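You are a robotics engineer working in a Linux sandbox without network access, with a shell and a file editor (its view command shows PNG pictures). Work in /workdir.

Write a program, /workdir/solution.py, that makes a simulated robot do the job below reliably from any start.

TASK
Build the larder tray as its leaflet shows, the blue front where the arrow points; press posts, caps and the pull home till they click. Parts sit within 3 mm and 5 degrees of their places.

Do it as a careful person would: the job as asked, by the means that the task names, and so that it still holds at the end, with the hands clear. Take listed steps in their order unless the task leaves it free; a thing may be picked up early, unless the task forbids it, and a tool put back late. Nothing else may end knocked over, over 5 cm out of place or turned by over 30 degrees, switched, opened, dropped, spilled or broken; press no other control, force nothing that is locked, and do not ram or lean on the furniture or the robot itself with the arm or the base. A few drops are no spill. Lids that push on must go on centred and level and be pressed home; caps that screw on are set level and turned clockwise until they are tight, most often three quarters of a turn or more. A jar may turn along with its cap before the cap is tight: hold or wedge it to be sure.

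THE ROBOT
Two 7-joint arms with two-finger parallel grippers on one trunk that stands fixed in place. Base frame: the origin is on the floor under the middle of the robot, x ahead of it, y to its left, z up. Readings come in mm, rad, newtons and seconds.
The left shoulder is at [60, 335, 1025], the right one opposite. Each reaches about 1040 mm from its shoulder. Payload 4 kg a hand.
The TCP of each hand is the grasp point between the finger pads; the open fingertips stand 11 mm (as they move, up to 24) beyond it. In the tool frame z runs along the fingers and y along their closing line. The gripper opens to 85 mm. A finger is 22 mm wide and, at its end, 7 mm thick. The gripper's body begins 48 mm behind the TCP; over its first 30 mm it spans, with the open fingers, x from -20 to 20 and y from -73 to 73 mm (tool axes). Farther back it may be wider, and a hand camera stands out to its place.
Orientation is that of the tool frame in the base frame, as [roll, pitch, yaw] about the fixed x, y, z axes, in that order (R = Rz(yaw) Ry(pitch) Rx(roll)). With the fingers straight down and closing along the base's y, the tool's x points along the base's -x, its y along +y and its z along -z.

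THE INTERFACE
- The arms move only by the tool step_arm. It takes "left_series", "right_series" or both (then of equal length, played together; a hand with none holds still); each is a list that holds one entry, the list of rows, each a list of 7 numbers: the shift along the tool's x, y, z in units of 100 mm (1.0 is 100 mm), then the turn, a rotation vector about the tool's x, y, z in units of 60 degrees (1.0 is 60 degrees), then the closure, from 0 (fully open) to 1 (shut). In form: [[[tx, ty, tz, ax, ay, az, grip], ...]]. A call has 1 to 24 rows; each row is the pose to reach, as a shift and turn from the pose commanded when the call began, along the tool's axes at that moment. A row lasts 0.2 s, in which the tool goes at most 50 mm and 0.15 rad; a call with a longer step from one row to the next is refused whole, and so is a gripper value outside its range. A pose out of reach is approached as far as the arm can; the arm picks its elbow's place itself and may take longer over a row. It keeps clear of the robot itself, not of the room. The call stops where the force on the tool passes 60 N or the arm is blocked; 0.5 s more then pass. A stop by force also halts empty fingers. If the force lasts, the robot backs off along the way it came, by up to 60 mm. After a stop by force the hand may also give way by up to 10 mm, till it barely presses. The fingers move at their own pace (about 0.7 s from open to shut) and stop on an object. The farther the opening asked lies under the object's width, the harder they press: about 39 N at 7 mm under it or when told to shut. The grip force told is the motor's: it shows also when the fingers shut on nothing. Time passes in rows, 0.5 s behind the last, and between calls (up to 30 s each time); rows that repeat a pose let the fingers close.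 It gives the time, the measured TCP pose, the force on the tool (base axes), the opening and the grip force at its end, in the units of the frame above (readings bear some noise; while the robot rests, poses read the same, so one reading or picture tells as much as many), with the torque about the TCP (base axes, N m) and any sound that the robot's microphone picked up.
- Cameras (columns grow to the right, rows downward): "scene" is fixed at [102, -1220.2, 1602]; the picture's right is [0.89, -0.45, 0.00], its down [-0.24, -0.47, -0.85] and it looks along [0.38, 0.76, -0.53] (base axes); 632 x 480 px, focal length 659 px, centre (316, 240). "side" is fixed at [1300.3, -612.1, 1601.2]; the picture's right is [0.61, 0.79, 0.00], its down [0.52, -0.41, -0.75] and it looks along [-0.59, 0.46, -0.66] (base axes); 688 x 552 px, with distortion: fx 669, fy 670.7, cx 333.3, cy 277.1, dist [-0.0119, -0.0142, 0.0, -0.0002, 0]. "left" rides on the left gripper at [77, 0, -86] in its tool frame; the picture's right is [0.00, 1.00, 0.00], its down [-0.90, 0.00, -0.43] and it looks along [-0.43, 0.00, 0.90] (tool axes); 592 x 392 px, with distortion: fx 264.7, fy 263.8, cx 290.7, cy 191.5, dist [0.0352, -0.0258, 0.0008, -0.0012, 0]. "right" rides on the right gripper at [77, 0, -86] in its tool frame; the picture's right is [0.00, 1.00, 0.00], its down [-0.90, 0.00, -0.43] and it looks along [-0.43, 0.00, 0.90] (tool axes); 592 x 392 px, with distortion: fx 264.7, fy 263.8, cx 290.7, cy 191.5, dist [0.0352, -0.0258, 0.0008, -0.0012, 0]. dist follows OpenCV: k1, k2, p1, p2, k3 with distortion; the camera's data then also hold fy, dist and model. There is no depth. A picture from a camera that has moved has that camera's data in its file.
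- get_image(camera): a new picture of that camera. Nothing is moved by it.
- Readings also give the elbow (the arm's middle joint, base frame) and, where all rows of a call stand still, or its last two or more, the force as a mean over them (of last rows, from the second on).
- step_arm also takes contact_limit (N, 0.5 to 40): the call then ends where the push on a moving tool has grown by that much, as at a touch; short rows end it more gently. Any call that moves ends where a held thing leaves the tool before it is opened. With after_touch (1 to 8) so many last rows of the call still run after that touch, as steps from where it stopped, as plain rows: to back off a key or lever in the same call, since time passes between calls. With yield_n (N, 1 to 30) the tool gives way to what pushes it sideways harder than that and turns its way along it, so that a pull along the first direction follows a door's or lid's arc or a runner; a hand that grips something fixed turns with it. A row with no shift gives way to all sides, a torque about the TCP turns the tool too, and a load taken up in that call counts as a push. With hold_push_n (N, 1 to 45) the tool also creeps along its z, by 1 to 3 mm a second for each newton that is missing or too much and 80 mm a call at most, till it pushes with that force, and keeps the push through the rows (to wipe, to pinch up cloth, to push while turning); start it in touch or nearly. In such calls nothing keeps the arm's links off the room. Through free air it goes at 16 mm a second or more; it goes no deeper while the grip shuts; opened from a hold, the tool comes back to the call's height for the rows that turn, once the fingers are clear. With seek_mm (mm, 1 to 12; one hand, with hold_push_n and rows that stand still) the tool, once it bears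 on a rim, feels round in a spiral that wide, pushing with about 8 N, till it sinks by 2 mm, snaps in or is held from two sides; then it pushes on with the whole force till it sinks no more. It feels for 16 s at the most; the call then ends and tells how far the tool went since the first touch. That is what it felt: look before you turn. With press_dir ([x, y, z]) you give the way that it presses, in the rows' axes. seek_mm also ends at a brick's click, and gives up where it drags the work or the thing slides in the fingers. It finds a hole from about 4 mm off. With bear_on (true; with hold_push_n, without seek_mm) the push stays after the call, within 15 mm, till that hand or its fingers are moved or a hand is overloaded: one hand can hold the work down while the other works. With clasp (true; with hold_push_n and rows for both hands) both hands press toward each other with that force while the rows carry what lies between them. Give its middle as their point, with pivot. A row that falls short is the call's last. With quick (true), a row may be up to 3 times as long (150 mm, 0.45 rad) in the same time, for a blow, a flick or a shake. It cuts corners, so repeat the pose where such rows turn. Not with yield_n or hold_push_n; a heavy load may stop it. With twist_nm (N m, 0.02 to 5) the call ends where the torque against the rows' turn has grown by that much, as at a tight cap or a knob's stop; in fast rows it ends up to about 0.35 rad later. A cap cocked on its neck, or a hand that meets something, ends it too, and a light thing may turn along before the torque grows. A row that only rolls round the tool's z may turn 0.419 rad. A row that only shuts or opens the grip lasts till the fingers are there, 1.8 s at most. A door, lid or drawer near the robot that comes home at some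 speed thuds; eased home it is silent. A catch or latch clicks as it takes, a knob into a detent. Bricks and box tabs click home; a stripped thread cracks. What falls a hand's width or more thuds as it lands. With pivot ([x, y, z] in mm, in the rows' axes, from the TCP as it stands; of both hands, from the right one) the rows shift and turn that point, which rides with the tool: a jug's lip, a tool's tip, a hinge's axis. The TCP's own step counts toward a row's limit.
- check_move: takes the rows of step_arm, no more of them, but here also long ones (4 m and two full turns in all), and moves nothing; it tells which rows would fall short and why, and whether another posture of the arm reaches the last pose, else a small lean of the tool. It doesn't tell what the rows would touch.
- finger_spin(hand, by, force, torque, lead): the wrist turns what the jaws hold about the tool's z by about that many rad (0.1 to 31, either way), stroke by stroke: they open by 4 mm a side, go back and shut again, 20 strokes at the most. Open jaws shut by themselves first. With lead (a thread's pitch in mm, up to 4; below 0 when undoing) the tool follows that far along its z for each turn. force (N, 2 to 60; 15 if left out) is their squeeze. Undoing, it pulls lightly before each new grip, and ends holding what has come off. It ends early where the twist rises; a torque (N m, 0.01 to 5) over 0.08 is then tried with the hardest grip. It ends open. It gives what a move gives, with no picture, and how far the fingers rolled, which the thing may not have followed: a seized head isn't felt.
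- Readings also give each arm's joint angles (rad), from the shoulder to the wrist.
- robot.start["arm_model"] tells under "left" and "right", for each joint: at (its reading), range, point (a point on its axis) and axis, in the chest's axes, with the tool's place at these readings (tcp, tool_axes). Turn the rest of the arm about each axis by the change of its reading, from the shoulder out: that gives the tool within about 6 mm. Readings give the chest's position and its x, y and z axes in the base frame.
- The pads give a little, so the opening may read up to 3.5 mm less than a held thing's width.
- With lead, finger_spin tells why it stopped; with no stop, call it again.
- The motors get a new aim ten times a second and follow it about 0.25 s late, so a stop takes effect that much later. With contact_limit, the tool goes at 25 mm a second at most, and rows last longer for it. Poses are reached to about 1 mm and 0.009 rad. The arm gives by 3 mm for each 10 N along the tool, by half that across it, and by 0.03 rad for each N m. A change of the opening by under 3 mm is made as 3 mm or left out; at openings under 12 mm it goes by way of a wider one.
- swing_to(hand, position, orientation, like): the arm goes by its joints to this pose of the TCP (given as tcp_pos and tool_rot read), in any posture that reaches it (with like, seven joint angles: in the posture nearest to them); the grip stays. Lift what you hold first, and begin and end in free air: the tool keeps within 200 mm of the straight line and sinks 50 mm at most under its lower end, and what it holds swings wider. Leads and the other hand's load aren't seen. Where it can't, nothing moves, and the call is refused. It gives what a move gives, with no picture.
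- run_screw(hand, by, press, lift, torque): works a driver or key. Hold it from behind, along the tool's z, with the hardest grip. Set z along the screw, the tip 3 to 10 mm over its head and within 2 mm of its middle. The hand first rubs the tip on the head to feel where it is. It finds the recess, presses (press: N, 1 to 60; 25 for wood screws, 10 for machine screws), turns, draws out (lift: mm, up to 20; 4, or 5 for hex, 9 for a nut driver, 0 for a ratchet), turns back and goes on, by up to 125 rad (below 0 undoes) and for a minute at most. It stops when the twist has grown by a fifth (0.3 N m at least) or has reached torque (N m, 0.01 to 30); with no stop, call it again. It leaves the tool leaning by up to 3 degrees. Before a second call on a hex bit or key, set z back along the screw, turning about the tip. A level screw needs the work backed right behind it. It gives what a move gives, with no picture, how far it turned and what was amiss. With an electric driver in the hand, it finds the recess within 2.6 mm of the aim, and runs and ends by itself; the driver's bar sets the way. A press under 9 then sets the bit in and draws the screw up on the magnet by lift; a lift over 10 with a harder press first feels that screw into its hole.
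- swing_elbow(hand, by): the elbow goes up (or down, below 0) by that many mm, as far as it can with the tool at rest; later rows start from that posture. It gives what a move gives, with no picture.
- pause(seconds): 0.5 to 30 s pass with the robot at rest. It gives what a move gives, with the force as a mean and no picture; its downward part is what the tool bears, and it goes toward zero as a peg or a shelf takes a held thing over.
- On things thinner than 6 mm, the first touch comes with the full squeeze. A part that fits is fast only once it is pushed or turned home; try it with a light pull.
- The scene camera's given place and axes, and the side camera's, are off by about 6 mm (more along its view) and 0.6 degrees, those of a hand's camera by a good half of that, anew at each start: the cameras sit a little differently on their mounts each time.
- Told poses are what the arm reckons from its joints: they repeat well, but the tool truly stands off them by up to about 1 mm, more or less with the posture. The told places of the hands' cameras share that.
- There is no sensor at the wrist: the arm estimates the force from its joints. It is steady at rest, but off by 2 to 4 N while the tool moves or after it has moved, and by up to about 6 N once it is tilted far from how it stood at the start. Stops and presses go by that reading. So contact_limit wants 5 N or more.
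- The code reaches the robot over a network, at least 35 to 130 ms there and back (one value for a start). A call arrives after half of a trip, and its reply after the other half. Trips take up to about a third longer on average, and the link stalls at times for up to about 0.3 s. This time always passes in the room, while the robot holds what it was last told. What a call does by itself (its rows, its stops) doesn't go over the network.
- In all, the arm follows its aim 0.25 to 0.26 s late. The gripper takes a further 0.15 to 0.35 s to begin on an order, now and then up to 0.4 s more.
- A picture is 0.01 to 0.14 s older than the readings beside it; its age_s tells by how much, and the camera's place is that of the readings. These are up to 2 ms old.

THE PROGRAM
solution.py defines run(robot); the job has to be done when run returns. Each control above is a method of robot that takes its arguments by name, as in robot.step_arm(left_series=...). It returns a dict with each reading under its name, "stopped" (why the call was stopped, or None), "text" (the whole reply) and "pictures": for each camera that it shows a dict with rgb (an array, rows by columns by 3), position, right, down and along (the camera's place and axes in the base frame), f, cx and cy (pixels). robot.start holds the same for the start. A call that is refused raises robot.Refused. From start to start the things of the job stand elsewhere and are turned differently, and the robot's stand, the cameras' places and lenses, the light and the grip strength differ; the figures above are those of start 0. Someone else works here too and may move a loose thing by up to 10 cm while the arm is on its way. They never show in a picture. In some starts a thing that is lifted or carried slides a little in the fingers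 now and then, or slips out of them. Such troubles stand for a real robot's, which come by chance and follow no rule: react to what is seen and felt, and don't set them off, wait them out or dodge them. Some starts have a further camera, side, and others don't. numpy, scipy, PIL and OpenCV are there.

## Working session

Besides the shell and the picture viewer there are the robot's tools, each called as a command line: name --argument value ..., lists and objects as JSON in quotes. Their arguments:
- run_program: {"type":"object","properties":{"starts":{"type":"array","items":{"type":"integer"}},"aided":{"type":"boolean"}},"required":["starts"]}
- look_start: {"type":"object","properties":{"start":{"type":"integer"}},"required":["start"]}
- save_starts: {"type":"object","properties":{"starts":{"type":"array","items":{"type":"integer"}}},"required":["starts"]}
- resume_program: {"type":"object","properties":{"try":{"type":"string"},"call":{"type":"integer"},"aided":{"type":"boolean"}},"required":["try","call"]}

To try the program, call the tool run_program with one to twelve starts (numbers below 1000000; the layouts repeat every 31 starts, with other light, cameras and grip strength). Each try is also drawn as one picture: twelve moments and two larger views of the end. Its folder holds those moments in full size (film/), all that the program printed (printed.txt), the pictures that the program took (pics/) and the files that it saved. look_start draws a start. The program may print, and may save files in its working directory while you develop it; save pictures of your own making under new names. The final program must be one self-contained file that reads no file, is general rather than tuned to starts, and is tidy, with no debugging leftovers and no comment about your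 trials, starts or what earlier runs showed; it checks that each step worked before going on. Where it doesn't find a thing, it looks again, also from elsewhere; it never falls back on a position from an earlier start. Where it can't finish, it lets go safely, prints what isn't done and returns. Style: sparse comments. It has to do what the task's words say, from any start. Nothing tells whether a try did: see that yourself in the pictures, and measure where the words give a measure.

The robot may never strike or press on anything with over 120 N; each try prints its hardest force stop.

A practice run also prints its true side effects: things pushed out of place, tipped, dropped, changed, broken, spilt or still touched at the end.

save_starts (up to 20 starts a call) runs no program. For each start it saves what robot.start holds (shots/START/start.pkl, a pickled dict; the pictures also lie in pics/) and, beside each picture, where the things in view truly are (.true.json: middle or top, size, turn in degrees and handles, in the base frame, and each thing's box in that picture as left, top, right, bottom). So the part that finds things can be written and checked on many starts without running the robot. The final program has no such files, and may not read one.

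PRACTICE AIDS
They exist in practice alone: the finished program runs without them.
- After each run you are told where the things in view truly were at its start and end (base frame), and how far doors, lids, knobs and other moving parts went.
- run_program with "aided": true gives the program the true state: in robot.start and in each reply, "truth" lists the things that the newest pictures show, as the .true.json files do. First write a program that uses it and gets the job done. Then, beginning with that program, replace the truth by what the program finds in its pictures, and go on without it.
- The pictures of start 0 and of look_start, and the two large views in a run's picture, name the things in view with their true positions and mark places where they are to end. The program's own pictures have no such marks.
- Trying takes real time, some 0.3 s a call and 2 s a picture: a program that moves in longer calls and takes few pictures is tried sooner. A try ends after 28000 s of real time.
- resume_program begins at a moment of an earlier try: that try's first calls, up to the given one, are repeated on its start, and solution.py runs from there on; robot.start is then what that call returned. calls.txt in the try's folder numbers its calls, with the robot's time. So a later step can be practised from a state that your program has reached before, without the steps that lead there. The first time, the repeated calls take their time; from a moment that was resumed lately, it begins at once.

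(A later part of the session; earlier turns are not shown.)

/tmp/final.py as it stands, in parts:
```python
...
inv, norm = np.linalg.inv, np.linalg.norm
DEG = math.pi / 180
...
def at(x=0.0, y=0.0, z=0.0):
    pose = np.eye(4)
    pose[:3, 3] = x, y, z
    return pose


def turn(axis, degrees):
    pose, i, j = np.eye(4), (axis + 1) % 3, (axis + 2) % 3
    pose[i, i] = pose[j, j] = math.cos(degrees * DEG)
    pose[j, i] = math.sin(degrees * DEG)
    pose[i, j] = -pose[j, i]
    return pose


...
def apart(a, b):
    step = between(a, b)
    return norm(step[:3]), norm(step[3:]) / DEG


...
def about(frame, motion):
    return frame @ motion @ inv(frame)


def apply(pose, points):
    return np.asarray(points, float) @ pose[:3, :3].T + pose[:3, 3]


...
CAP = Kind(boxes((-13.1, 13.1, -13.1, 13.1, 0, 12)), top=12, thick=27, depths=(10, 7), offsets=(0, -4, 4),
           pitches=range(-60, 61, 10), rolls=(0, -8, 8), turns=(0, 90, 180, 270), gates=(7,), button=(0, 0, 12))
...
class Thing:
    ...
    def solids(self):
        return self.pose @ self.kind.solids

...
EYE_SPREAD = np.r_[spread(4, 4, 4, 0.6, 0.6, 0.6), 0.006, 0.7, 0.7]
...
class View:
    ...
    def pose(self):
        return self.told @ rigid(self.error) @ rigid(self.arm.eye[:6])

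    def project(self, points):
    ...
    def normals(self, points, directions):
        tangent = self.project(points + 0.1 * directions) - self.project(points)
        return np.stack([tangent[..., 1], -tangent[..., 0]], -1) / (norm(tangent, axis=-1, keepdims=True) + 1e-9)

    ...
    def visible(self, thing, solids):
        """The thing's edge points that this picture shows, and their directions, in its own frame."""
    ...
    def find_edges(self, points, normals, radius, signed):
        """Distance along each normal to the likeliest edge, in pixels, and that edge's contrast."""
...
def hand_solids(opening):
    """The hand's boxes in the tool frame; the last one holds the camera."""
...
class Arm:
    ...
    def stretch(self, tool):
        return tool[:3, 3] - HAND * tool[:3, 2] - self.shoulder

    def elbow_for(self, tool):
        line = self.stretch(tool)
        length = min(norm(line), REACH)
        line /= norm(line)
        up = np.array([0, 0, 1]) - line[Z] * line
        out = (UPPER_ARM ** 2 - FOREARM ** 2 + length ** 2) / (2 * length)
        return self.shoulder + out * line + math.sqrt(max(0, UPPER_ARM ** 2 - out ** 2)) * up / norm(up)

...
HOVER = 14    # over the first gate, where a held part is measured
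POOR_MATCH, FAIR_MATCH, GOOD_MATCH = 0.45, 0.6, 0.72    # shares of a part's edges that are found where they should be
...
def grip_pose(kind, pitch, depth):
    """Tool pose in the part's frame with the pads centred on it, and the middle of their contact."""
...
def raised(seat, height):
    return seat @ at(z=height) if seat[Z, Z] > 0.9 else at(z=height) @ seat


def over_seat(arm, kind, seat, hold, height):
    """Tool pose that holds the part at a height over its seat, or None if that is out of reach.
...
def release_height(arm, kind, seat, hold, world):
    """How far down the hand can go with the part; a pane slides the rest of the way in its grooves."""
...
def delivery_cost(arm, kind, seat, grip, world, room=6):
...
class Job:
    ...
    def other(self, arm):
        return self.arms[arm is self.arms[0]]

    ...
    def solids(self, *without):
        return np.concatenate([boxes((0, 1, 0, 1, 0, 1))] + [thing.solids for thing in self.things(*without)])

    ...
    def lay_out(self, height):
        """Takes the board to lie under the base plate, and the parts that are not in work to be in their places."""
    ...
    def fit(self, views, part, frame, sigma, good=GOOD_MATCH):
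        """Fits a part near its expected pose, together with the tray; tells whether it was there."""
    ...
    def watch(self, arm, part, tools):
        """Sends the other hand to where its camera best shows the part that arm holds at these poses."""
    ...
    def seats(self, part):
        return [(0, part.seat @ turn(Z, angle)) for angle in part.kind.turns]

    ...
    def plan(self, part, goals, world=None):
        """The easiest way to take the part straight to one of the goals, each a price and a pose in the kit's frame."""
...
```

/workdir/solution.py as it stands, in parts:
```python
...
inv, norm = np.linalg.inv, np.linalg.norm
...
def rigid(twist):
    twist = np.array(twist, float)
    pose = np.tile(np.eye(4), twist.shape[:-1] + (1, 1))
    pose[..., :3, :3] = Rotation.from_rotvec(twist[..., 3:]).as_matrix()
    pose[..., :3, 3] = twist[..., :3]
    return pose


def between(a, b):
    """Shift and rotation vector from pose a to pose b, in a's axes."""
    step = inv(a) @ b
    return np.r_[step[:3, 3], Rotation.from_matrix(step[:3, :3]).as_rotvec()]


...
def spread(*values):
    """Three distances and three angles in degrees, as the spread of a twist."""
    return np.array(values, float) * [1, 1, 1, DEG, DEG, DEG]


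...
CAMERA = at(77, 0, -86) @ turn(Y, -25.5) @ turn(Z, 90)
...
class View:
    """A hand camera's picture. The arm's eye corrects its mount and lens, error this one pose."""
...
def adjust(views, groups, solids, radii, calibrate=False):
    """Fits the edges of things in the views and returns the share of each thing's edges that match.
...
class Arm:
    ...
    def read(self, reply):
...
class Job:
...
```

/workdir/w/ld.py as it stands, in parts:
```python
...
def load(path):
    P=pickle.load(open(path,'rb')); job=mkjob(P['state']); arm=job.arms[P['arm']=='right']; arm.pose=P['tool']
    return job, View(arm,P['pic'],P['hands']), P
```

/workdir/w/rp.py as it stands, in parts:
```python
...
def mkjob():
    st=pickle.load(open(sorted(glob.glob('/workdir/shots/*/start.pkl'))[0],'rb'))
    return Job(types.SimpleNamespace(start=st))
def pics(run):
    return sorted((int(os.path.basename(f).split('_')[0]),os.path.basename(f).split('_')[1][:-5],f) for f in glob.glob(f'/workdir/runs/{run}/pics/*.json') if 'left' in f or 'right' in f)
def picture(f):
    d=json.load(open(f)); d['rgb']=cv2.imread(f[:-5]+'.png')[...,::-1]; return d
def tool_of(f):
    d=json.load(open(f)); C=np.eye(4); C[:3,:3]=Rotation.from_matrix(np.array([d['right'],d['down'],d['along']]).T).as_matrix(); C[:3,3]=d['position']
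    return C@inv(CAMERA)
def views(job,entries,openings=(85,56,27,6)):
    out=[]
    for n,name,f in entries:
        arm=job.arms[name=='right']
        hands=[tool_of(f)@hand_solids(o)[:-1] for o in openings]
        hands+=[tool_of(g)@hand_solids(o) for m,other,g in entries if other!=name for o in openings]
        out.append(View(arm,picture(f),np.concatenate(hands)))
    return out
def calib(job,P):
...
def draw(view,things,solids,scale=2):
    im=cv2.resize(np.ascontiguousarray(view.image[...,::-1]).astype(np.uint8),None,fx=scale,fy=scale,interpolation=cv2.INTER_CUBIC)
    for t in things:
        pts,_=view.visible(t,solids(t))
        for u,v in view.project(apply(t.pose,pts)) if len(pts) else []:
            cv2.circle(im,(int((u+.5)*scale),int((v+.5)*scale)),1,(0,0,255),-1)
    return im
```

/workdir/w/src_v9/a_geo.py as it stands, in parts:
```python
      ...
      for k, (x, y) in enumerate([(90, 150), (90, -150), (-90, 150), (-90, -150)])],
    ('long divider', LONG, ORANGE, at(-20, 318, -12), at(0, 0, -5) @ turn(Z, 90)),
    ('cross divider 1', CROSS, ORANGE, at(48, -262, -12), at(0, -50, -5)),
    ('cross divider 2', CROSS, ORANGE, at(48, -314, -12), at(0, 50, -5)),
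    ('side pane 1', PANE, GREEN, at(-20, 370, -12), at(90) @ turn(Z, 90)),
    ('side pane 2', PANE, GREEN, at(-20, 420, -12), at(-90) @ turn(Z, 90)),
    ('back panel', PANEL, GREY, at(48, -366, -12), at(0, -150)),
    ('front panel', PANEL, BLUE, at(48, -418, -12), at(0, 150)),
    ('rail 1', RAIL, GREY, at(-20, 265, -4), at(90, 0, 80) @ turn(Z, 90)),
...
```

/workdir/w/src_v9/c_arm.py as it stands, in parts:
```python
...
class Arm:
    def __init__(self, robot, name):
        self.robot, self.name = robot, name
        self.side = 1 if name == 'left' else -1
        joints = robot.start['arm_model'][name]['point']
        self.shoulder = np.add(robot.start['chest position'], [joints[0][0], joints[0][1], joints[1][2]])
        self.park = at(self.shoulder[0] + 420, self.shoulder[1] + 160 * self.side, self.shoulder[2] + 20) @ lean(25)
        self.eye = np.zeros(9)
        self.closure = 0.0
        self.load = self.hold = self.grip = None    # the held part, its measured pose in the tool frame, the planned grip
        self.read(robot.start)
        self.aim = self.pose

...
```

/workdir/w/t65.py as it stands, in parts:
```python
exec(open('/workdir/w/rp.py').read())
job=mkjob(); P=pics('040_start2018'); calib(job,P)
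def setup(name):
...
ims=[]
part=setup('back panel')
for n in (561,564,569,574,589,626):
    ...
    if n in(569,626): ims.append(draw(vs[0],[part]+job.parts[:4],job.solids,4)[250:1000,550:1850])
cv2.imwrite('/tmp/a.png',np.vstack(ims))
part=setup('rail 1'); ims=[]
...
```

```bash
cd /workdir; cp w/final_v1.py solution.py; cat > w/t69.py <<'E'
exec(open('/workdir/w/rp.py').read())
np.set_printoptions(suppress=True,linewidth=200)
for s in sys.argv[1:]:
    D=pickle.load(open(f'/workdir/runs/041_start{s}/exp.pkl','rb'))
    job=Job(types.SimpleNamespace(start=D['start']))
    for a,e in zip(job.arms,D['eyes']): a.eye=e
    b=D['base']; print(s,b[:3,3].round(2),[(e/np.r_[spread(1,1,1,1,1,1),1e-3,1,1]).round(2) for e in D['eyes']])
    for r in D['rec']:
        v=View(job.arms[r['arm']=='right'],r['pic'],r['hands']); job.base.pose=b
        sh=adjust([v],[([job.base],b,spread(3,3,1e-3,0,0,.3))],job.solids,(7,5,3,2,1.5))[job.base]
        tot=inv(rigid(v.error)); tot=v.told@tot@inv(v.told)@job.base.pose
        d=between(r['pose']@CAMERA,v.told)/spread(1,1,1,1,1,1)
        print(r['arm'][0],r['pose'][:3,2].round(1),'told-nom base',(v.told[:3,3]-(r['pose']@CAMERA)[:3,3]).round(1),'cam',d.round(2),'vis',round(sh,2),(between(b,tot)/spread(1,1,1,1,1,1)).round(2)[[0,1,2,5]])
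E
OMP_NUM_THREADS=1 python w/t69.py 2018 2012
```

```text
2018 [714.95  69.99 766.79] [array([ 0.59, -0.88, -7.25,  0.28,  0.21,  0.1 ,  0.17, -0.52, -0.42]), array([-0.89,  2.08,  3.44,  0.02, -0.36,  0.06,  1.66, -0.37, -0.32])]
l [ 0.4  0.  -0.9] told-nom base [-0.2  0.5 -0.8] cam [-0.47  0.15  0.84 -0.01  0.05 -0.02] vis 0.99 [0.26 0.72 0.04 0.08]
l [ 0.4  0.  -0.9] told-nom base [-0.3  0.5 -0.8] cam [-0.47  0.25  0.84  0.01  0.04  0.02] vis 0.99 [ 0.2  -0.01 -0.02 -0.02]
l [ 0.1 -0.  -1. ] told-nom base [-0.2  0.1 -0.7] cam [-0.28 -0.27  0.65 -0.04 -0.06 -0.11] vis 0.96 [-0.32  1.65 -0.38  0.03]
l [ 0.1 -0.  -1. ] told-nom base [-0.3  0.7 -0.8] cam [-0.03  0.38  0.99 -0.03  0.07  0.07] vis 0.99 [-1.09  0.25 -0.38  0.03]
l [ 0.8 -0.  -0.6] told-nom base [-0.3  0.2 -0.7] cam [-0.2   0.62  0.51 -0.06 -0.01  0.  ] vis 0.99 [-0.81 -0.74 -0.42 -0.14]
r [ 0.4  0.  -0.9] told-nom base [ 0.3 -0.3  0.6] cam [ 0.31 -0.27 -0.56 -0.03  0.04 -0.05] vis 0.99 [ 0.32 -0.16  0.22  0.01]
r [ 0.1  0.  -1. ] told-nom base [ 0.  -0.3  0.6] cam [ 0.22  0.43 -0.47 -0.03  0.04 -0.07] vis 0.99 [-0.35 -0.75  0.37  0.02]
r [ 0.1  0.  -1. ] told-nom base [ 0.7 -0.4  0.7] cam [-0.47 -0.42 -0.85 -0.04  0.15 -0.01] vis 0.97 [ 0.67  0.24  0.37 -0.01]
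r [ 0.8 -0.  -0.6] told-nom base [ 0.3 -0.5  0.4] cam [ 0.51 -0.45 -0.15 -0.08 -0.04 -0.08] vis 0.99 [ 0.76 -0.48 -0.14 -0.04]
l [ 0.7  0.4 -0.5] told-nom base [-0.3  0.3 -0.7] cam [-0.37  0.47  0.48 -0.03 -0.05 -0.03] vis 0.97 [ 1.13 -0.74  2.55 -0.15]
l [ 1.   0.  -0.3] told-nom base [-0.2  0.4 -1. ] cam [-0.38  0.83  0.56 -0.08 -0.03 -0.06] vis 0.98 [ 0.37 -3.73  1.69 -0.3 ]
l [ 0.8 -0.4 -0.5] told-nom base [-0.9  0.4 -1. ] cam [ 0.09  1.34  0.28 -0.02 -0.05 -0.1 ] vis 0.96 [-0.73 -3.19  1.54 -0.22]
l [ 0.7 -0.7 -0.3] told-nom base [-0.5  0.2 -1.4] cam [ 0.22  1.3   0.63 -0.02 -0.05 -0.09] vis 0.97 [-0.59 -1.96  1.25 -0.14]
l [ 0.4 -0.6 -0.7] told-nom base [ 0.1  0.5 -1. ] cam [-0.36  0.71  0.75 -0.04  0.03 -0.06] vis 0.97 [-0.59 -1.26 -0.26 -0.07]
l [ 0.2 -0.9 -0.3] told-nom base [ 0.   0.7 -1. ] cam [-0.24  1.21  0.21  0.05  0.02 -0.07] vis 0.98 [-1.93 -1.28 -0.96 -0.18]
l [-0.  -1.  -0.3] told-nom base [-0.1  0.3 -0.9] cam [ 0.07  0.86  0.44  0.04 -0.02 -0.1 ] vis 0.9 [-1.76 -0.63 -0.91 -0.14]
l [-0.  -0.7 -0.7] told-nom base [ 0.   0.8 -0.7] cam [-0.04  1.05  0.35  0.06  0.05 -0.05] vis 0.94 [-1.28 -0.55 -0.78 -0.06]
l [ 0.  -0.3 -0.9] told-nom base [-0.1  0.5 -1.1] cam [ 0.06  0.43  1.18  0.02  0.06 -0.05] vis 0.99 [-0.46 -0.21 -0.84  0.1 ]
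l [ 0.3  0.  -0.9] told-nom base [-0.   0.5 -1.2] cam [-0.53 -0.07  1.25 -0.07 -0.01  0.03] vis 0.99 [0.7  0.18 0.   0.06]
l [ 0.6  0.  -0.8] told-nom base [-0.3  0.6 -0.9] cam [-0.61  0.54  0.76 -0.05  0.01 -0.09] vis 0.99 [0.55 0.27 0.94 0.09]
r [ 0.8 -0.4 -0.5] told-nom base [ 0.2 -0.3  0.5] cam [ 0.12 -0.55 -0.2  -0.04 -0.01 -0.08] vis 0.98 [ 1.44 -0.69  0.18 -0.02]
r [ 1.  -0.  -0.3] told-nom base [ 0.2 -0.4  0.3] cam [ 0.35 -0.39 -0.05 -0.09  0.02  0.  ] vis 0.99 [ 1.42 -0.64 -0.28 -0.06]
r [ 0.8  0.4 -0.5] told-nom base [ 0.6 -0.4  0.4] cam [ 0.59 -0.48 -0.18 -0.12  0.01  0.01] vis 0.98 [ 0.43 -0.1   0.01 -0.02]
r [ 0.4  0.6 -0.7] told-nom base [ 0.2 -0.7  0.4] cam [ 0.54  0.29 -0.57  0.03 -0.01 -0.03] vis 0.98 [-0.41 -0.12  0.4   0.04]
r [ 0.2  0.9 -0.3] told-nom base [ 0.6 -0.9  0.1] cam [ 0.85  0.43 -0.53  0.02 -0.09 -0.03] vis 0.99 [-0.16  0.47  0.71  0.04]
r [-0.   1.  -0.3] told-nom base [ 0.7 -0.5  0.2] cam [ 0.74  0.2  -0.46 -0.03 -0.02  0.02] vis 0.96 [-0.38  0.61  0.92  0.09]
r [-0.   0.7 -0.7] told-nom base [ 0.2 -0.8  0.6] cam [ 0.24  0.56 -0.86  0.03 -0.09 -0.01] vis 0.98 [-0.68 -0.17  0.58  0.08]
2012 [715.32 -30.34 767.3 ] [array([-0.6 , -2.62, -9.97,  0.04,  0.08, -0.21, -0.  , -0.37, -0.38]), array([ 1.33,  0.65,  2.05,  0.09, -0.07, -0.15,  2.46, -0.23, -0.5 ])]
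l [ 0.4  0.  -0.9] told-nom base [-0.4  0.2 -2.1] cam [-0.19  0.37  2.11  0.12 -0.02  0.02] vis 0.99 [ 0.02 -0.25 -0.26  0.01]
l [ 0.4 -0.  -0.9] told-nom base [ 0.1  0.5 -1.9] cam [-0.48 -0.15  1.9   0.05 -0.01  0.04] vis 0.99 [0.15 0.27 0.11 0.03]
l [ 0.1 -0.  -1. ] told-nom base [-0.1 -0.6 -2.2] cam [-0.03 -0.27  2.29  0.01 -0.02  0.05] vis 0.97 [ 0.12  0.27 -0.12 -0.  ]
l [ 0.1 -0.  -1. ] told-nom base [ 0.1  0.9 -1.8] cam [-0.27 -0.02  1.99 -0.05 -0.05  0.09] vis 0.99 [-0.38  0.31  0.07  0.  ]
l [ 0.8 -0.  -0.6] told-nom base [ 0.9  0.3 -2.2] cam [-0.27  0.31  2.35  0.02 -0.02  0.02] vis 0.99 [-0.08  0.09  0.06 -0.02]
r [ 0.4 -0.  -0.9] told-nom base [ 0.  -0.6  0.3] cam [ 0.65 -0.01 -0.26  0.01 -0.06  0.03] vis 0.99 [ 0.11 -0.16 -0.01  0.  ]
r [ 0.1  0.  -1. ] told-nom base [ 0.2 -0.7  0.3] cam [ 0.53  0.52 -0.06  0.07  0.    0.03] vis 0.99 [-0.23 -0.23 -0.08 -0.  ]
r [ 0.1  0.  -1. ] told-nom base [ 0.1 -0.1  0.4] cam [-0.11 -0.03 -0.43  0.01 -0.06 -0.05] vis 0.97 [ 0.33  0.09  0.26 -0.  ]
r [ 0.8  0.  -0.6] told-nom base [-0.1 -0.2  0.4] cam [ 0.25 -0.1  -0.46  0.07  0.03  0.04] vis 0.99 [ 0.13 -0.29  0.07 -0.03]
l [ 0.7  0.4 -0.5] told-nom base [ 0.3  0.5 -1.9] cam [-0.28  0.67  1.87  0.07 -0.    0.05] vis 0.99 [-0.21  0.06  0.   -0.02]
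l [ 1.   0.  -0.3] told-nom base [ 0.8  0.6 -1.8] cam [-0.56  0.73  1.85  0.07 -0.01  0.06] vis 0.99 [-0.43  0.29  0.36 -0.04]
l [ 0.7 -0.4 -0.5] told-nom base [ 0.5 -0.2 -2. ] cam [-0.05  0.73  1.95  0.   -0.14 -0.05] vis 0.98 [-0.62  0.24 -0.12 -0.04]
l [ 0.7 -0.7 -0.3] told-nom base [ 0.6 -0.9 -1.9] cam [ 0.19  0.65  2.05 -0.04 -0.04  0.05] vis 0.99 [-0.93 -0.02  0.03 -0.08]
l [ 0.4 -0.6 -0.7] told-nom base [ 0.4  0.3 -2. ] cam [-0.5   0.79  1.83  0.01 -0.05 -0.02] vis 0.98 [-0.74  0.75  0.08 -0.  ]
l [ 0.2 -0.9 -0.3] told-nom base [ 0.1 -0.5 -1.6] cam [-0.    0.82  1.52  0.06 -0.03  0.03] vis 0.99 [-0.88  0.56  0.14 -0.03]
l [ 0.  -1.  -0.3] told-nom base [ 0.1 -0.5 -1.7] cam [-0.09  0.89  1.57 -0.03  0.04  0.08] vis 0.98 [-0.86  0.86  0.01  0.04]
l [ 0.  -0.7 -0.7] told-nom base [ 0.2 -0.2 -1.8] cam [-0.17  0.48  1.71 -0.07 -0.04  0.03] vis 0.97 [-0.64  0.58  0.11  0.01]
l [ 0.  -0.3 -0.9] told-nom base [ 0.1  0.4 -1.8] cam [-0.06  0.19  1.79 -0.02  0.03  0.08] vis 0.99 [-0.45  0.57  0.02  0.02]
l [ 0.6 -0.  -0.8] told-nom base [ 0.3  0.2 -2. ] cam [-0.2   0.2   1.99 -0.01 -0.06  0.  ] vis 0.99 [-0.23  0.11  0.53  0.03]
r [ 0.8 -0.4 -0.5] told-nom base [ 0.  -0.3  0.4] cam [ 0.2  -0.34 -0.23  0.02  0.02  0.07] vis 0.97 [ 0.65 -0.29  0.22 -0.03]
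r [ 1.  -0.  -0.3] told-nom base [-0.1 -0.8  0.2] cam [ 0.81 -0.11 -0.19  0.03 -0.06  0.01] vis 0.98 [ 0.37 -0.08  0.22 -0.03]
r [ 0.8  0.4 -0.5] told-nom base [-0.  -0.4  0.3] cam [ 0.31  0.02 -0.35  0.01  0.06  0.06] vis 0.97 [ 0.08  0.16  0.45 -0.02]
r [ 0.7  0.7 -0.3] told-nom base [-0.1 -0.5  0.5] cam [ 0.29 -0.11 -0.61  0.   -0.03 -0.02] vis 0.98 [-0.04  0.25  0.98 -0.02]
r [ 0.4  0.6 -0.7] told-nom base [ 0.2 -0.9  0.4] cam [ 0.6   0.49 -0.64  0.06  0.   -0.01] vis 0.97 [-0.32 -0.09  0.35 -0.02]
r [ 0.2  0.9 -0.3] told-nom base [-0.2 -0.6  0.2] cam [-0.01  0.27 -0.56  0.06  0.04  0.04] vis 0.99 [-0.4   0.31  0.65 -0.02]
r [ 0.   1.  -0.3] told-nom base [ 0.  -0.8  0.1] cam [ 0.04  0.46 -0.62  0.03  0.08  0.04] vis 0.97 [-0.19 -0.22  0.48  0.  ]
r [-0.   0.7 -0.7] told-nom base [-0.1 -0.5  0.1] cam [-0.11  0.38 -0.32  0.07  0.1   0.08] vis 0.98 [-0.26 -0.23  0.08 -0.04]
r [ 0.   0.3 -0.9] told-nom base [ 0.2 -0.7  0.3] cam [ 0.22  0.69 -0.27  0.08  0.02 -0.01] vis 0.99 [-0.13 -0.8  -0.09 -0.02]
r [ 0.3  0.  -0.9] told-nom base [-0.3 -0.5  0.4] cam [ 0.55  0.31 -0.41  0.05 -0.04  0.1 ] vis 0.99 [-0.24 -0.48 -0.14 -0.02]
r [ 0.6 -0.  -0.8] told-nom base [ 0.2 -0.3  0.2] cam [ 0.31 -0.22 -0.18 -0.01 -0.05 -0.02] vis 0.99 [-0.07 -0.29  0.27 -0.03]
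```

```bash
cd /workdir; cat > w/t70.py <<'E'
exec(open('/workdir/w/rp.py').read())
from scipy.optimize import least_squares
np.set_printoptions(suppress=True,linewidth=200)
for s in sys.argv[1:]:
    D=pickle.load(open(f'/workdir/runs/041_start{s}/exp.pkl','rb'))
    if s=='2018': print(list(D['rec'][0]['other']), D['rec'][0]['other']['text'][:300]); print(D['start']['arm_model']['left'])
    job=Job(types.SimpleNamespace(start=D['start']))
    for a,e in zip(job.arms,D['eyes']): a.eye=e.copy()
    b=D['base']; V=[]
    def twists(r):
        m=D['start']['arm_model'][r['arm']]; T=at(*D['start']['chest position']); out=[]
        for q,q0,p,a in zip(r['joints'],m['at'],m['point'],m['axis']):
            out.append((apply(T,p),T[:3,:3]@a))
            T=T@about(at(*p),rigid(np.r_[0,0,0,np.array(a)*(q-q0)]))
        return out
    for r in D['rec']:
        v=View(job.arms[r['arm']=='right'],r['pic'],r['hands']); job.base.pose=b
        adjust([v],[([job.base],b,spread(3,3,3,.3,.3,.3))],job.solids,(7,5,3,2,1.5))
        pts,dirs=v.visible(job.base,job.solids(job.base)); w=apply(job.base.pose,pts)
        nr=v.normals(w,dirs@job.base.pose[:3,:3].T); off,c=v.find_edges(w,nr,1.5,True); ok=(abs(off)<.7)&(c>3)
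        v.pts,v.nr,v.obs=pts[ok],nr[ok],(v.project(w)+off[:,None]*nr)[ok]
        v.J=np.array([np.r_[v.told[:3,:3].T@np.cross(a,v.told[:3,3]-p),v.told[:3,:3].T@a] for p,a in twists(r)]).T
        v.Jt=np.array([np.cross(a,r['pose'][:3,3]-p) for p,a in twists(r)]).T
        V.append(v)
    for sq in (1e-6,0.005):
        def res(x,per=False):
            B=b@rigid(x[:6]*spread(9,9,9,1e-4,1e-4,1)); out=[]
            for k,a in enumerate(job.arms): a.eye=x[6+9*k:15+9*k]*EYE_SPREAD
            for v in V:
                k=job.arms.index(v.arm); v.error=v.J@(x[24+7*k:31+7*k]*sq)
                out.append(((v.project(apply(B,v.pts))-v.obs)*v.nr).sum(1))
            if per: return [round(float(np.sqrt((o**2).mean())),2) for o in out],B
            return np.r_[np.concatenate([o/np.sqrt(len(o))*4 for o in out]),x]
        x=least_squares(res,np.zeros(38)).x
        per,B=res(x,True)
        print(s,sq,B[:3,3].round(2),per)
        print('  eyes',[(a.eye/np.r_[spread(1,1,1,1,1,1),1e-3,1,1]).round(2) for a in job.arms],'dq deg',(x[24:]*sq/DEG).round(2))
        if sq>1e-4: print('  tcp err',[round(float(norm(v.Jt@(x[24+7*job.arms.index(v.arm):31+7*job.arms.index(v.arm)]*sq))),1) for v in V])
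E
OMP_NUM_THREADS=1 python w/t70.py 2018 2012 2013
```

```text
['stopped', 'text', 'taken', 'truth'] taken
{'at': [0.06109, 0.51766, -0.48834, 1.38073, 0.24731, 1.30551, 2.5864], 'range': [[-3.05433, 3.05433], [-2.19911, 2.19911], [-3.05433, 3.05433], [0.03491, 2.53073], [-3.05433, 3.05433], [-2.04204, 2.04204], [-3.05433, 3.05433]], 'point': [[60.0, 330.0, -128.4], [60.3, 335.4, 0.0], [164.6, 335.4, 182.8], [265.6, 323.6, 367.1], [433.1, 211.5, 313.3], [519.5, 157.2, 285.2], [519.4, 157.8, 117.8]], 'axis': [[0.0, 0.0, -1.0], [0.061, 0.9981, 0.0], [0.494, -0.0302, 0.8689], [0.4608, 0.8566, -0.2322], [0.8174, -0.5115, -0.2651], [0.5314, 0.8471, 0.0039], [-0.0005, 0.005, -1.0]], 'slides': [False, False, False, False, False, False, False], 'tcp': [519.3, 158.5, -24.3], 'tool_axes': [[-1.0, 0.0051, 0.0005], [0.0051, 1.0, 0.005], [-0.0005, 0.005, -1.0]]}
2018 1e-06 [714.67  69.95 767.51] [0.66, 0.55, 1.22, 0.73, 1.1, 0.3, 0.84, 0.79, 0.41, 1.13, 1.57, 1.22, 0.64, 0.26, 0.9, 0.82, 0.54, 0.51, 0.82, 0.75, 0.64, 0.47, 0.3, 0.4, 0.2, 0.33, 0.5]
  eyes [array([ 0.78, -0.83, -7.03,  0.19,  0.21,  0.52, -4.58,  0.49, -0.42]), array([-1.55,  2.15,  2.49, -0.06, -0.27,  0.34,  2.64, -0.46, -0.1 ])] dq deg [ 0. -0. -0. -0. -0. -0.  0.  0.  0. -0. -0. -0.  0. -0.]
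2018 0.005 [714.96  70.29 767.2 ] [0.23, 0.29, 0.27, 0.24, 0.27, 0.2, 0.17, 0.17, 0.22, 0.25, 0.24, 0.3, 0.31, 0.25, 0.22, 0.32, 0.29, 0.25, 0.26, 0.25, 0.19, 0.24, 0.22, 0.2, 0.25, 0.24, 0.27]
  eyes [array([ 0.83, -0.41, -7.25,  0.15,  0.04,  0.24,  0.2 , -0.35, -0.12]), array([-0.34,  1.6 ,  2.03, -0.1 , -0.3 ,  0.08,  2.48, -0.13, -0.22])] dq deg [-0.14 -0.03 -0.02 -0.04 -0.22 -0.13  0.05  0.1   0.12  0.02 -0.09  0.01  0.01 -0.05]
  tcp err [0.8, 0.9, 1.1, 0.9, 1.4, 1.4, 1.3, 1.3, 1.4, 1.0, 2.0, 1.8, 1.2, 1.2, 2.0, 2.2, 1.7, 1.1, 0.3, 0.4, 1.5, 1.4, 1.2, 1.0, 1.1, 1.4, 1.3]
2012 1e-06 [715.21 -30.28 767.58] [0.23, 0.47, 0.4, 0.23, 0.3, 0.25, 0.25, 0.5, 0.31, 0.23, 0.4, 0.26, 0.32, 0.33, 0.31, 0.41, 0.29, 0.32, 0.31, 0.45, 0.33, 0.27, 0.46, 0.28, 0.31, 0.32, 0.37, 0.6, 0.48, 0.31]
  eyes [array([-0.81, -2.55, -9.36,  0.06,  0.16, -0.13, -1.75,  0.04, -0.18]), array([ 1.11,  0.5 ,  1.39,  0.07, -0.08, -0.12,  3.89, -0.44, -0.59])] dq deg [ 0. -0. -0. -0. -0.  0.  0.  0. -0. -0. -0. -0.  0.  0.]
2012 0.005 [715.29 -30.09 767.86] [0.2, 0.34, 0.19, 0.12, 0.3, 0.19, 0.24, 0.24, 0.26, 0.2, 0.26, 0.16, 0.21, 0.22, 0.19, 0.25, 0.21, 0.24, 0.22, 0.25, 0.31, 0.27, 0.3, 0.2, 0.26, 0.28, 0.25, 0.27, 0.27, 0.26]
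  eyes [array([-0.68, -2.71, -9.28, -0.01,  0.07, -0.11, -1.39, -0.15, -0.08]), array([ 1.52,  0.37,  1.39,  0.02, -0.04, -0.07,  3.09, -0.15, -0.43])] dq deg [-0.01 -0.07 -0.02  0.01 -0.    0.01 -0.04  0.07  0.    0.02 -0.02 -0.02  0.01 -0.01]
  tcp err [0.6, 0.7, 0.7, 0.7, 0.3, 0.6, 0.6, 0.7, 0.7, 0.5, 0.5, 0.7, 0.5, 0.6, 0.6, 0.7, 0.8, 0.8, 0.3, 0.7, 0.4, 0.3, 0.5, 0.5, 0.5, 0.6, 0.6, 0.8, 0.9, 0.8]
2013 1e-06 [715.52  19.73 767.86] [0.35, 0.33, 0.61, 0.43, 0.31, 0.4, 0.6, 0.61, 0.38, 0.27, 0.29, 0.34, 0.59, 0.2, 0.37, 0.29, 0.23, 0.42, 0.4, 0.25, 0.29, 0.71, 0.93, 1.13, 0.36, 0.42, 0.34, 0.25, 0.71, 0.68, 0.55]
  eyes [array([ 0.15, -0.85, -0.09,  0.24,  0.24, -0.03, -1.81,  0.03,  0.15]), array([-1.91,  2.14, -3.47, -0.05,  0.12, -0.05,  4.84,  0.2 , -0.88])] dq deg [-0. -0. -0. -0.  0.  0. -0.  0.  0.  0.  0. -0. -0.  0.]
2013 0.005 [714.68  18.43 767.61] [0.29, 0.23, 0.17, 0.15, 0.44, 0.17, 0.14, 0.21, 0.33, 0.15, 0.15, 0.17, 0.25, 0.17, 0.23, 0.23, 0.22, 0.22, 0.36, 0.28, 0.2, 0.34, 0.3, 0.25, 0.16, 0.19, 0.35, 0.24, 0.28, 0.32, 0.25]
  eyes [array([ 0.33, -0.71, -0.08,  0.23,  0.18,  0.01,  0.25, -0.24,  0.05]), array([-1.81,  3.15, -3.66, -0.01,  0.11,  0.11,  1.41, -0.15, -0.45])] dq deg [ 0.08 -0.06 -0.04  0.02  0.01  0.   -0.01  0.03  0.13  0.08  0.06 -0.06 -0.03  0.01]
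  tcp err [1.2, 1.4, 1.3, 1.3, 1.1, 2.0, 2.0, 1.9, 0.9, 1.2, 1.2, 1.3, 1.1, 1.4, 1.2, 1.3, 1.4, 1.4, 1.2, 0.9, 1.4, 1.5, 2.1, 2.0, 1.8, 1.7, 1.9, 2.0, 2.0, 0.9, 0.5]
```

```bash
cd /workdir; cp -r w/src w/src_v10; cat w/sub.py; cat > w/t71.py <<'E'
exec(open('/workdir/w/rp.py').read())
np.set_printoptions(suppress=True,linewidth=200)
import time
for yc in (-130,-80,-30,20,70):
  for name in ('side pane 1','rail 1','pull','long divider'):
    job=mkjob(); job.base.pose=at(715+float(sys.argv[1]),yc,767.5)
    k=[p.name for p in job.parts].index(name)
    for i,p in enumerate(job.parts): p.done=i<k
    job.lay_out(767.5); part=job.parts[k]
    t=time.time(); plan=job.plan(part,job.seats(part)); t=time.time()-t
    if not plan: print(yc,name,None); continue
    seat=job.base.pose@plan.goal; hold=inv(plan.grip.pose); kind=part.kind
    out=[]
    rel=release_height(plan.arm,kind,seat,hold,job.solids(part))
    for h in (kind.gates[0]+HOVER,kind.gates[-1]-5,rel):
        T=over_seat(plan.arm,kind,seat,hold,h); eng=np.clip(kind.gates[-1]-h,0,kind.top)
        out.append((h,round(float(apart(T,raised(seat,h)@inv(hold))[1]),1),round(math.atan2(kind.play,max(eng,12))/DEG,1),round(float(norm(plan.arm.stretch(T))))))
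    print(yc,name,plan.arm.name,round(plan.cost,1),'pitch',round(math.acos(-plan.grip.pose[Z,Z])/DEG),'x',round(plan.grip.patch[X,3]),'roll',plan.grip.roll,out,round(t,1))
E
OMP_NUM_THREADS=1 python w/t71.py 0
```

```text
def sub(s, a, b, n=1):
    assert s.count(a) >= 1, a
    if n == 1: assert s.count(a) == 1, ('many', a)
    return s.replace(a, b)
def cut(s, a, b, new):
    i = s.index(a); j = s.index(b, i) if b else len(s)
    return s[:i] + new + s[j:]
-130 side pane 1 right 53.2 pitch 40 x 0 roll 0 [(110, 6.2, 10.4, 728), (75, 5.2, 10.4, 727), (54, 4.7, 4.8, 727)] 7.4
-130 rail 1 right 27.9 pitch 35 x 0 roll 0 [(30, 6.0, 7.6, 727), (11, 5.2, 7.6, 728), (0, 5.0, 7.6, 728)] 1.3
-130 pull right 10.5 pitch 20 x 12 roll 0 [(28, 0.0, 0.0, 724), (9, 0.0, 0.0, 720), (0, 0.0, 0.0, 718)] 0.1
-130 long divider left 7.6 pitch 30 x 0 roll 0 [(19, 0.0, 0.0, 724), (0, 0.0, 0.0, 723), (0, 0.0, 0.0, 723)] 0.3
-80 side pane 1 right 60.2 pitch 50 x -12 roll 1.5 [(110, 5.8, 10.4, 727), (75, 4.7, 10.4, 728), (54, 4.5, 4.8, 728)] 3.8
-80 rail 1 right 29.4 pitch 40 x 0 roll 0 [(30, 6.0, 7.6, 727), (11, 5.5, 7.6, 727), (0, 5.2, 7.6, 727)] 1.2
-80 pull right 13.4 pitch 30 x 12 roll 0 [(28, 0.0, 0.0, 719), (9, 0.0, 0.0, 716), (0, 0.0, 0.0, 714)] 0.1
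-80 long divider left 6.6 pitch 25 x 0 roll 0 [(19, 0.0, 0.0, 716), (0, 0.0, 0.0, 714), (0, 0.0, 0.0, 714)] 0.2
-30 side pane 1 left 71.9 pitch 50 x 0 roll 0 [(110, 7.8, 10.4, 728), (75, 7.0, 10.4, 727), (63, 6.7, 7.4, 728)] 4.6
-30 rail 1 right 31.7 pitch 45 x 0 roll 0 [(30, 6.5, 7.6, 727), (11, 6.0, 7.6, 727), (0, 5.7, 7.6, 728)] 1.1
-30 pull right 17.1 pitch 40 x 12 roll 0 [(28, 0.0, 0.0, 715), (9, 0.0, 0.0, 713), (0, 0.0, 0.0, 712)] 0.2
-30 long divider left 6.0 pitch 20 x 0 roll 0 [(19, 0.0, 0.0, 708), (0, 0.0, 0.0, 706), (0, 0.0, 0.0, 706)] 0.2
20 side pane 1 left 63.2 pitch 40 x 0 roll 0 [(110, 7.8, 10.4, 727), (75, 6.5, 10.4, 728), (60, 6.2, 6.3, 728)] 6.7
20 rail 1 left 38.1 pitch 45 x 0 roll 0 [(30, 6.7, 7.6, 727), (11, 6.2, 7.6, 727), (0, 6.0, 7.6, 728)] 1.1
20 pull right 19.4 pitch 45 x 12 roll 0 [(28, 0.0, 0.0, 724), (9, 0.0, 0.0, 722), (0, 0.0, 0.0, 721)] 0.2
20 long divider left 6.6 pitch 20 x 0 roll 0 [(19, 0.0, 0.0, 692), (0, 0.0, 0.0, 689), (0, 0.0, 0.0, 689)] 0.1
70 side pane 1 left 58.4 pitch 45 x 0 roll 0 [(110, 6.2, 10.4, 727), (75, 5.0, 10.4, 728), (54, 4.7, 4.8, 727)] 8.5
70 rail 1 left 33.1 pitch 35 x 0 roll 0 [(30, 6.7, 7.6, 727), (11, 6.2, 7.6, 727), (0, 6.0, 7.6, 727)] 0.8
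70 pull right 29.3 pitch 55 x 12 roll 0 [(28, 0.0, 0.0, 727), (9, 0.0, 0.0, 726), (0, 0.0, 0.0, 726)] 0.3
70 long divider left 7.3 pitch 20 x 0 roll 0 [(19, 0.0, 0.0, 679), (0, 0.0, 0.0, 677), (0, 0.0, 0.0, 677)] 0.2
```

```bash
cd /workdir; cat > w/t72.py <<'E'
exec(open('/workdir/w/rp.py').read())
np.set_printoptions(suppress=True,linewidth=200)
P=pics('040_start2012')
yc=float(sys.argv[1]); name=sys.argv[2]
job=mkjob(); job.base.pose=at(715,yc,767.5)
k=[p.name for p in job.parts].index(name)
for i,p in enumerate(job.parts): p.done=i<k
job.lay_out(767.5); part=job.parts[k]
for a in job.arms:
    job.last_view[a]=views(job,[[p for p in P if p[1]==a.name][0]])[0]
    a.can_follow=lambda *x,**k:True
    a.move=lambda *x,**k:None
job.open_wide=lambda a:None
def put(a,T): a.pose=a.aim=T; a.elbow=a.elbow_for(T)
for arm in job.arms[::-1]:
  for pitch in (0,10,20,30,40,50,60):
    row=[]
    for yaw in (0,90,180,270):
        seat=job.base.pose@part.seat@turn(Z,yaw); g=grip_pose(CAP,pitch,10)[0]
        put(job.other(arm),job.other(arm).park); job.other(arm).opening=85
        if delivery_cost(arm,CAP,seat,g,job.solids(part))==math.inf: row.append('-'); continue
        arm.load,arm.hold,arm.opening=part,inv(g),26
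        T=[raised(seat,h)@g for h in (21,2)]; put(arm,T[0]); part.pose=T[0]@arm.hold
        try: job.watch(arm,part,T); row.append('ok')
        except Setback: row.append('FAIL')
        arm.load=None
    print(arm.name,pitch,row,flush=True)
E
OMP_NUM_THREADS=1 python w/t72.py -30 'cap 4'
```

```text
right 0 ['ok', 'ok', '-', 'ok']
right 10 ['ok', 'ok', '-', 'ok']
right 20 ['ok', 'ok', '-', 'ok']
right 30 ['ok', 'ok', '-', 'ok']
right 40 ['ok', 'ok', '-', 'ok']
right 50 ['ok', 'ok', '-', 'FAIL']
right 60 ['ok', 'ok', '-', '-']
left 0 ['-', '-', '-', '-']
left 10 ['-', '-', '-', '-']
left 20 ['ok', '-', '-', 'ok']
left 30 ['ok', '-', '-', 'ok']
left 40 ['ok', '-', '-', 'ok']
left 50 ['ok', '-', '-', 'ok']
left 60 ['ok', '-', '-', 'ok']
```

```bash
cd /workdir; cat > w/t73.py <<'E'
exec(open('/workdir/w/rp.py').read())
np.set_printoptions(suppress=True,linewidth=200)
ims=[]
for run in ('040_start2021','040_start2018','040_start2013','040_start2012'):
    job=mkjob(); P=pics(run)
    if run.endswith('2012'): P=[p for i,p in enumerate(P) if not (i and P[i-1][1]==p[1] and p[0]-P[i-1][0]==2 and p[1]=='left')]
    calib(job,P)
    for name in ('back panel','front panel'):
        k=[p.name for p in job.parts].index(name)
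        for i,p in enumerate(job.parts): p.done=i<k
        job.handled=None; job.lay_out(job.base.pose[Z,3]); part=job.parts[k]; home=part.pose
        for n,side,f in P:
            T=tool_of(f); rel=apply(inv(home),T[:3,3])
            if side=='right' and abs(rel[1])<5 and abs(rel[0])<45 and 125<rel[2]<150 and abs(T[1,1])>0.99:
                v=View(job.arms[1],picture(f),T@hand_solids(15)[:-1]); part.pose=home
                ok=job.fit([v],part,home,spread(1, 1.5, 0.3, 0, 0, 0.7),FAIR_MATCH)
                s=adjust([v],[([part],part.pose,spread(.01,.01,.01,.01,.01,.01))],job.solids,(1.5,))[part]
                print(run,name,n,ok,round(s,2),len(v.visible(part,job.solids(part))[0]),(between(home,part.pose)/spread(1,1,1,1,1,1)).round(1))
                if name=='front panel' and len(ims)<4: ims.append(draw(v,[part],job.solids,4)[0:1100,950:1400])
cv2.imwrite('/tmp/a.png',np.hstack(ims))
E
OMP_NUM_THREADS=1 python w/t73.py
```

```text
Traceback (most recent call last):
  File "/workdir/w/t73.py", line 20, in <module>
    cv2.imwrite('/tmp/a.png',np.hstack(ims))
                             ~~~~~~~~~^^^^^
ValueError: need at least one array to concatenate
```

View /tmp/a.png

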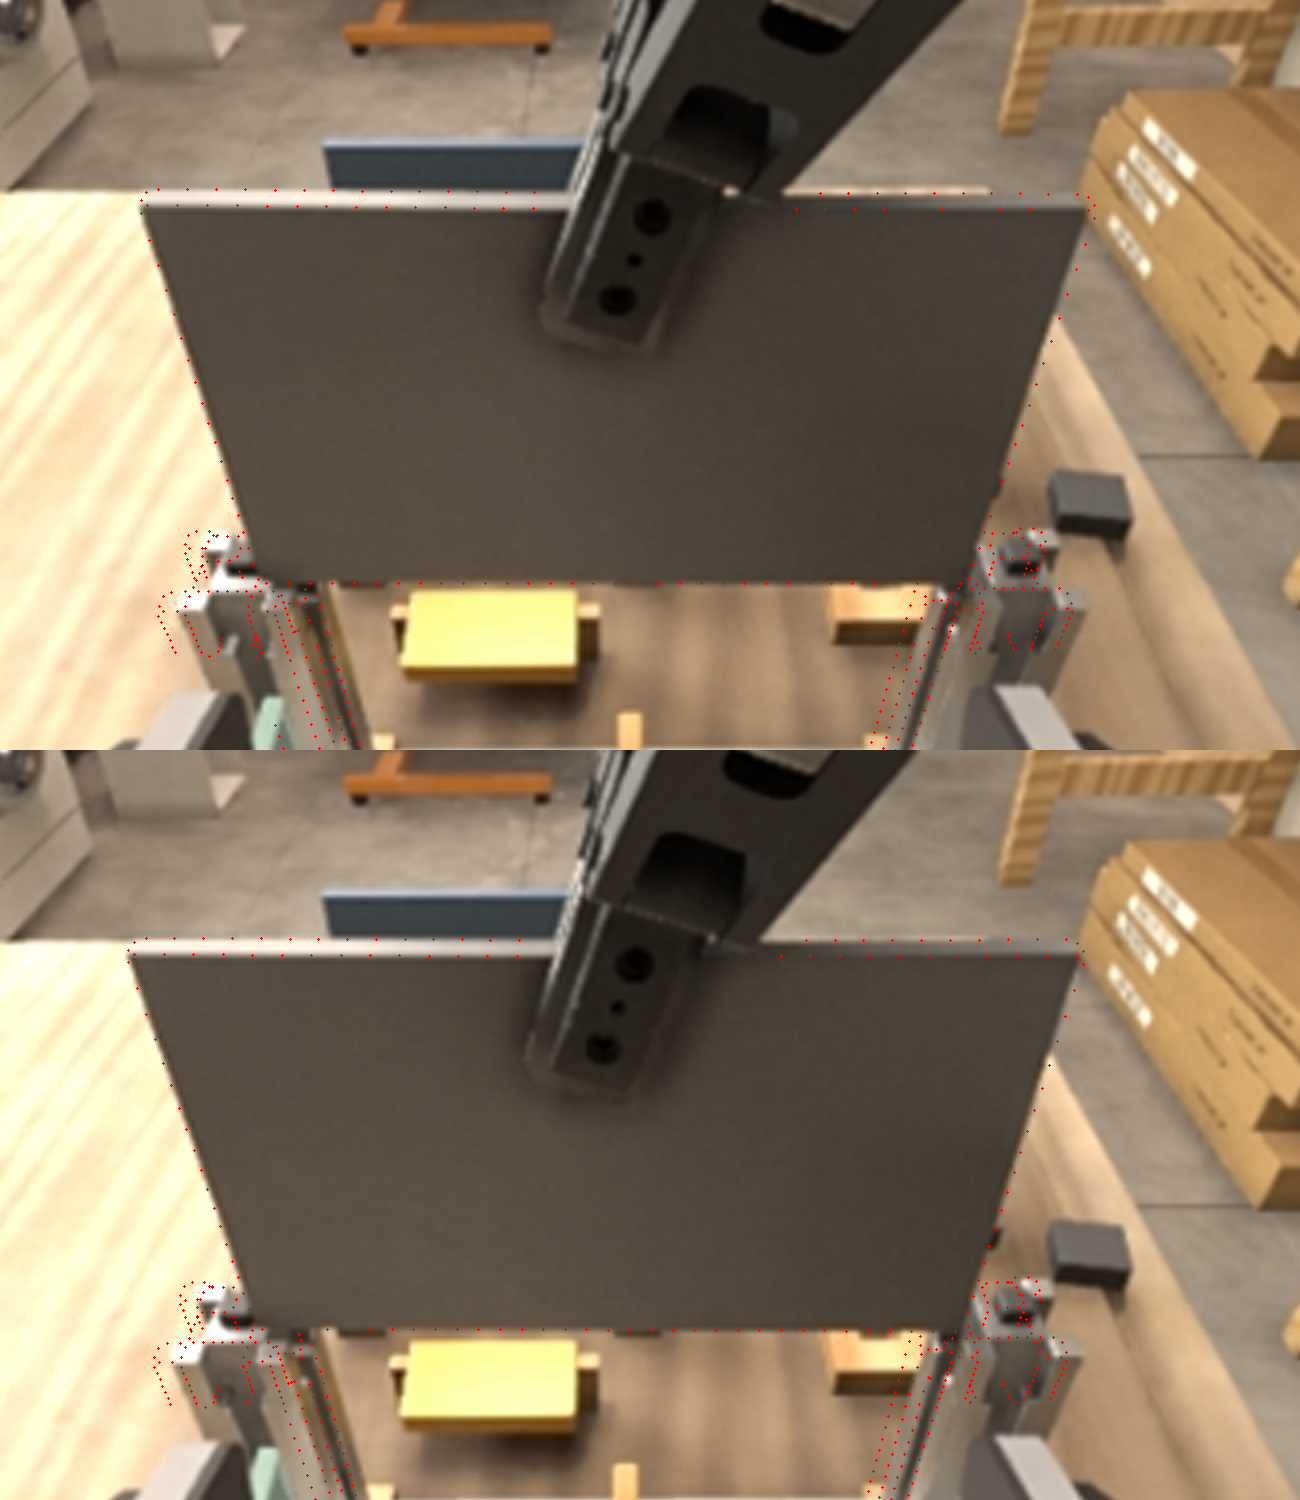

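```bash
cd /workdir; sed -i 's/125<rel\[2\]<150/135<rel[2]<175/' w/t73.py; rm /tmp/a.png; OMP_NUM_THREADS=1 python w/t73.py
```

```text
040_start2021 back panel 500 True 0.75 67 [-1.1  0.2 -0.1 -0.  -0.  -0.1]
040_start2021 front panel 539 False 0.57 53 [-0. -0. -0.  0. -0.  0.]
040_start2021 front panel 566 False 0.58 64 [-0.  0. -0. -0. -0.  0.]
040_start2018 back panel 549 True 0.83 66 [-0.6 -0.5 -0.1 -0.  -0.  -0. ]
040_start2018 back panel 675 True 0.83 70 [ 0.9 -0.2 -0.1 -0.   0.   0.1]
040_start2018 front panel 715 True 0.67 50 [-1.8 -1.1 -0.1  0.  -0.   0. ]
040_start2013 back panel 480 True 0.85 62 [-0.5 -0.5 -0.1  0.  -0.   0. ]
040_start2013 front panel 514 True 0.67 55 [-0.1  0.1 -0.   0.   0.  -0. ]
040_start2012 back panel 685 True 0.88 64 [-0.2 -0.1 -0.   0.  -0.  -0. ]
040_start2012 front panel 739 True 0.76 62 [-2.   0.7 -0.1  0.  -0.  -0.1]
```

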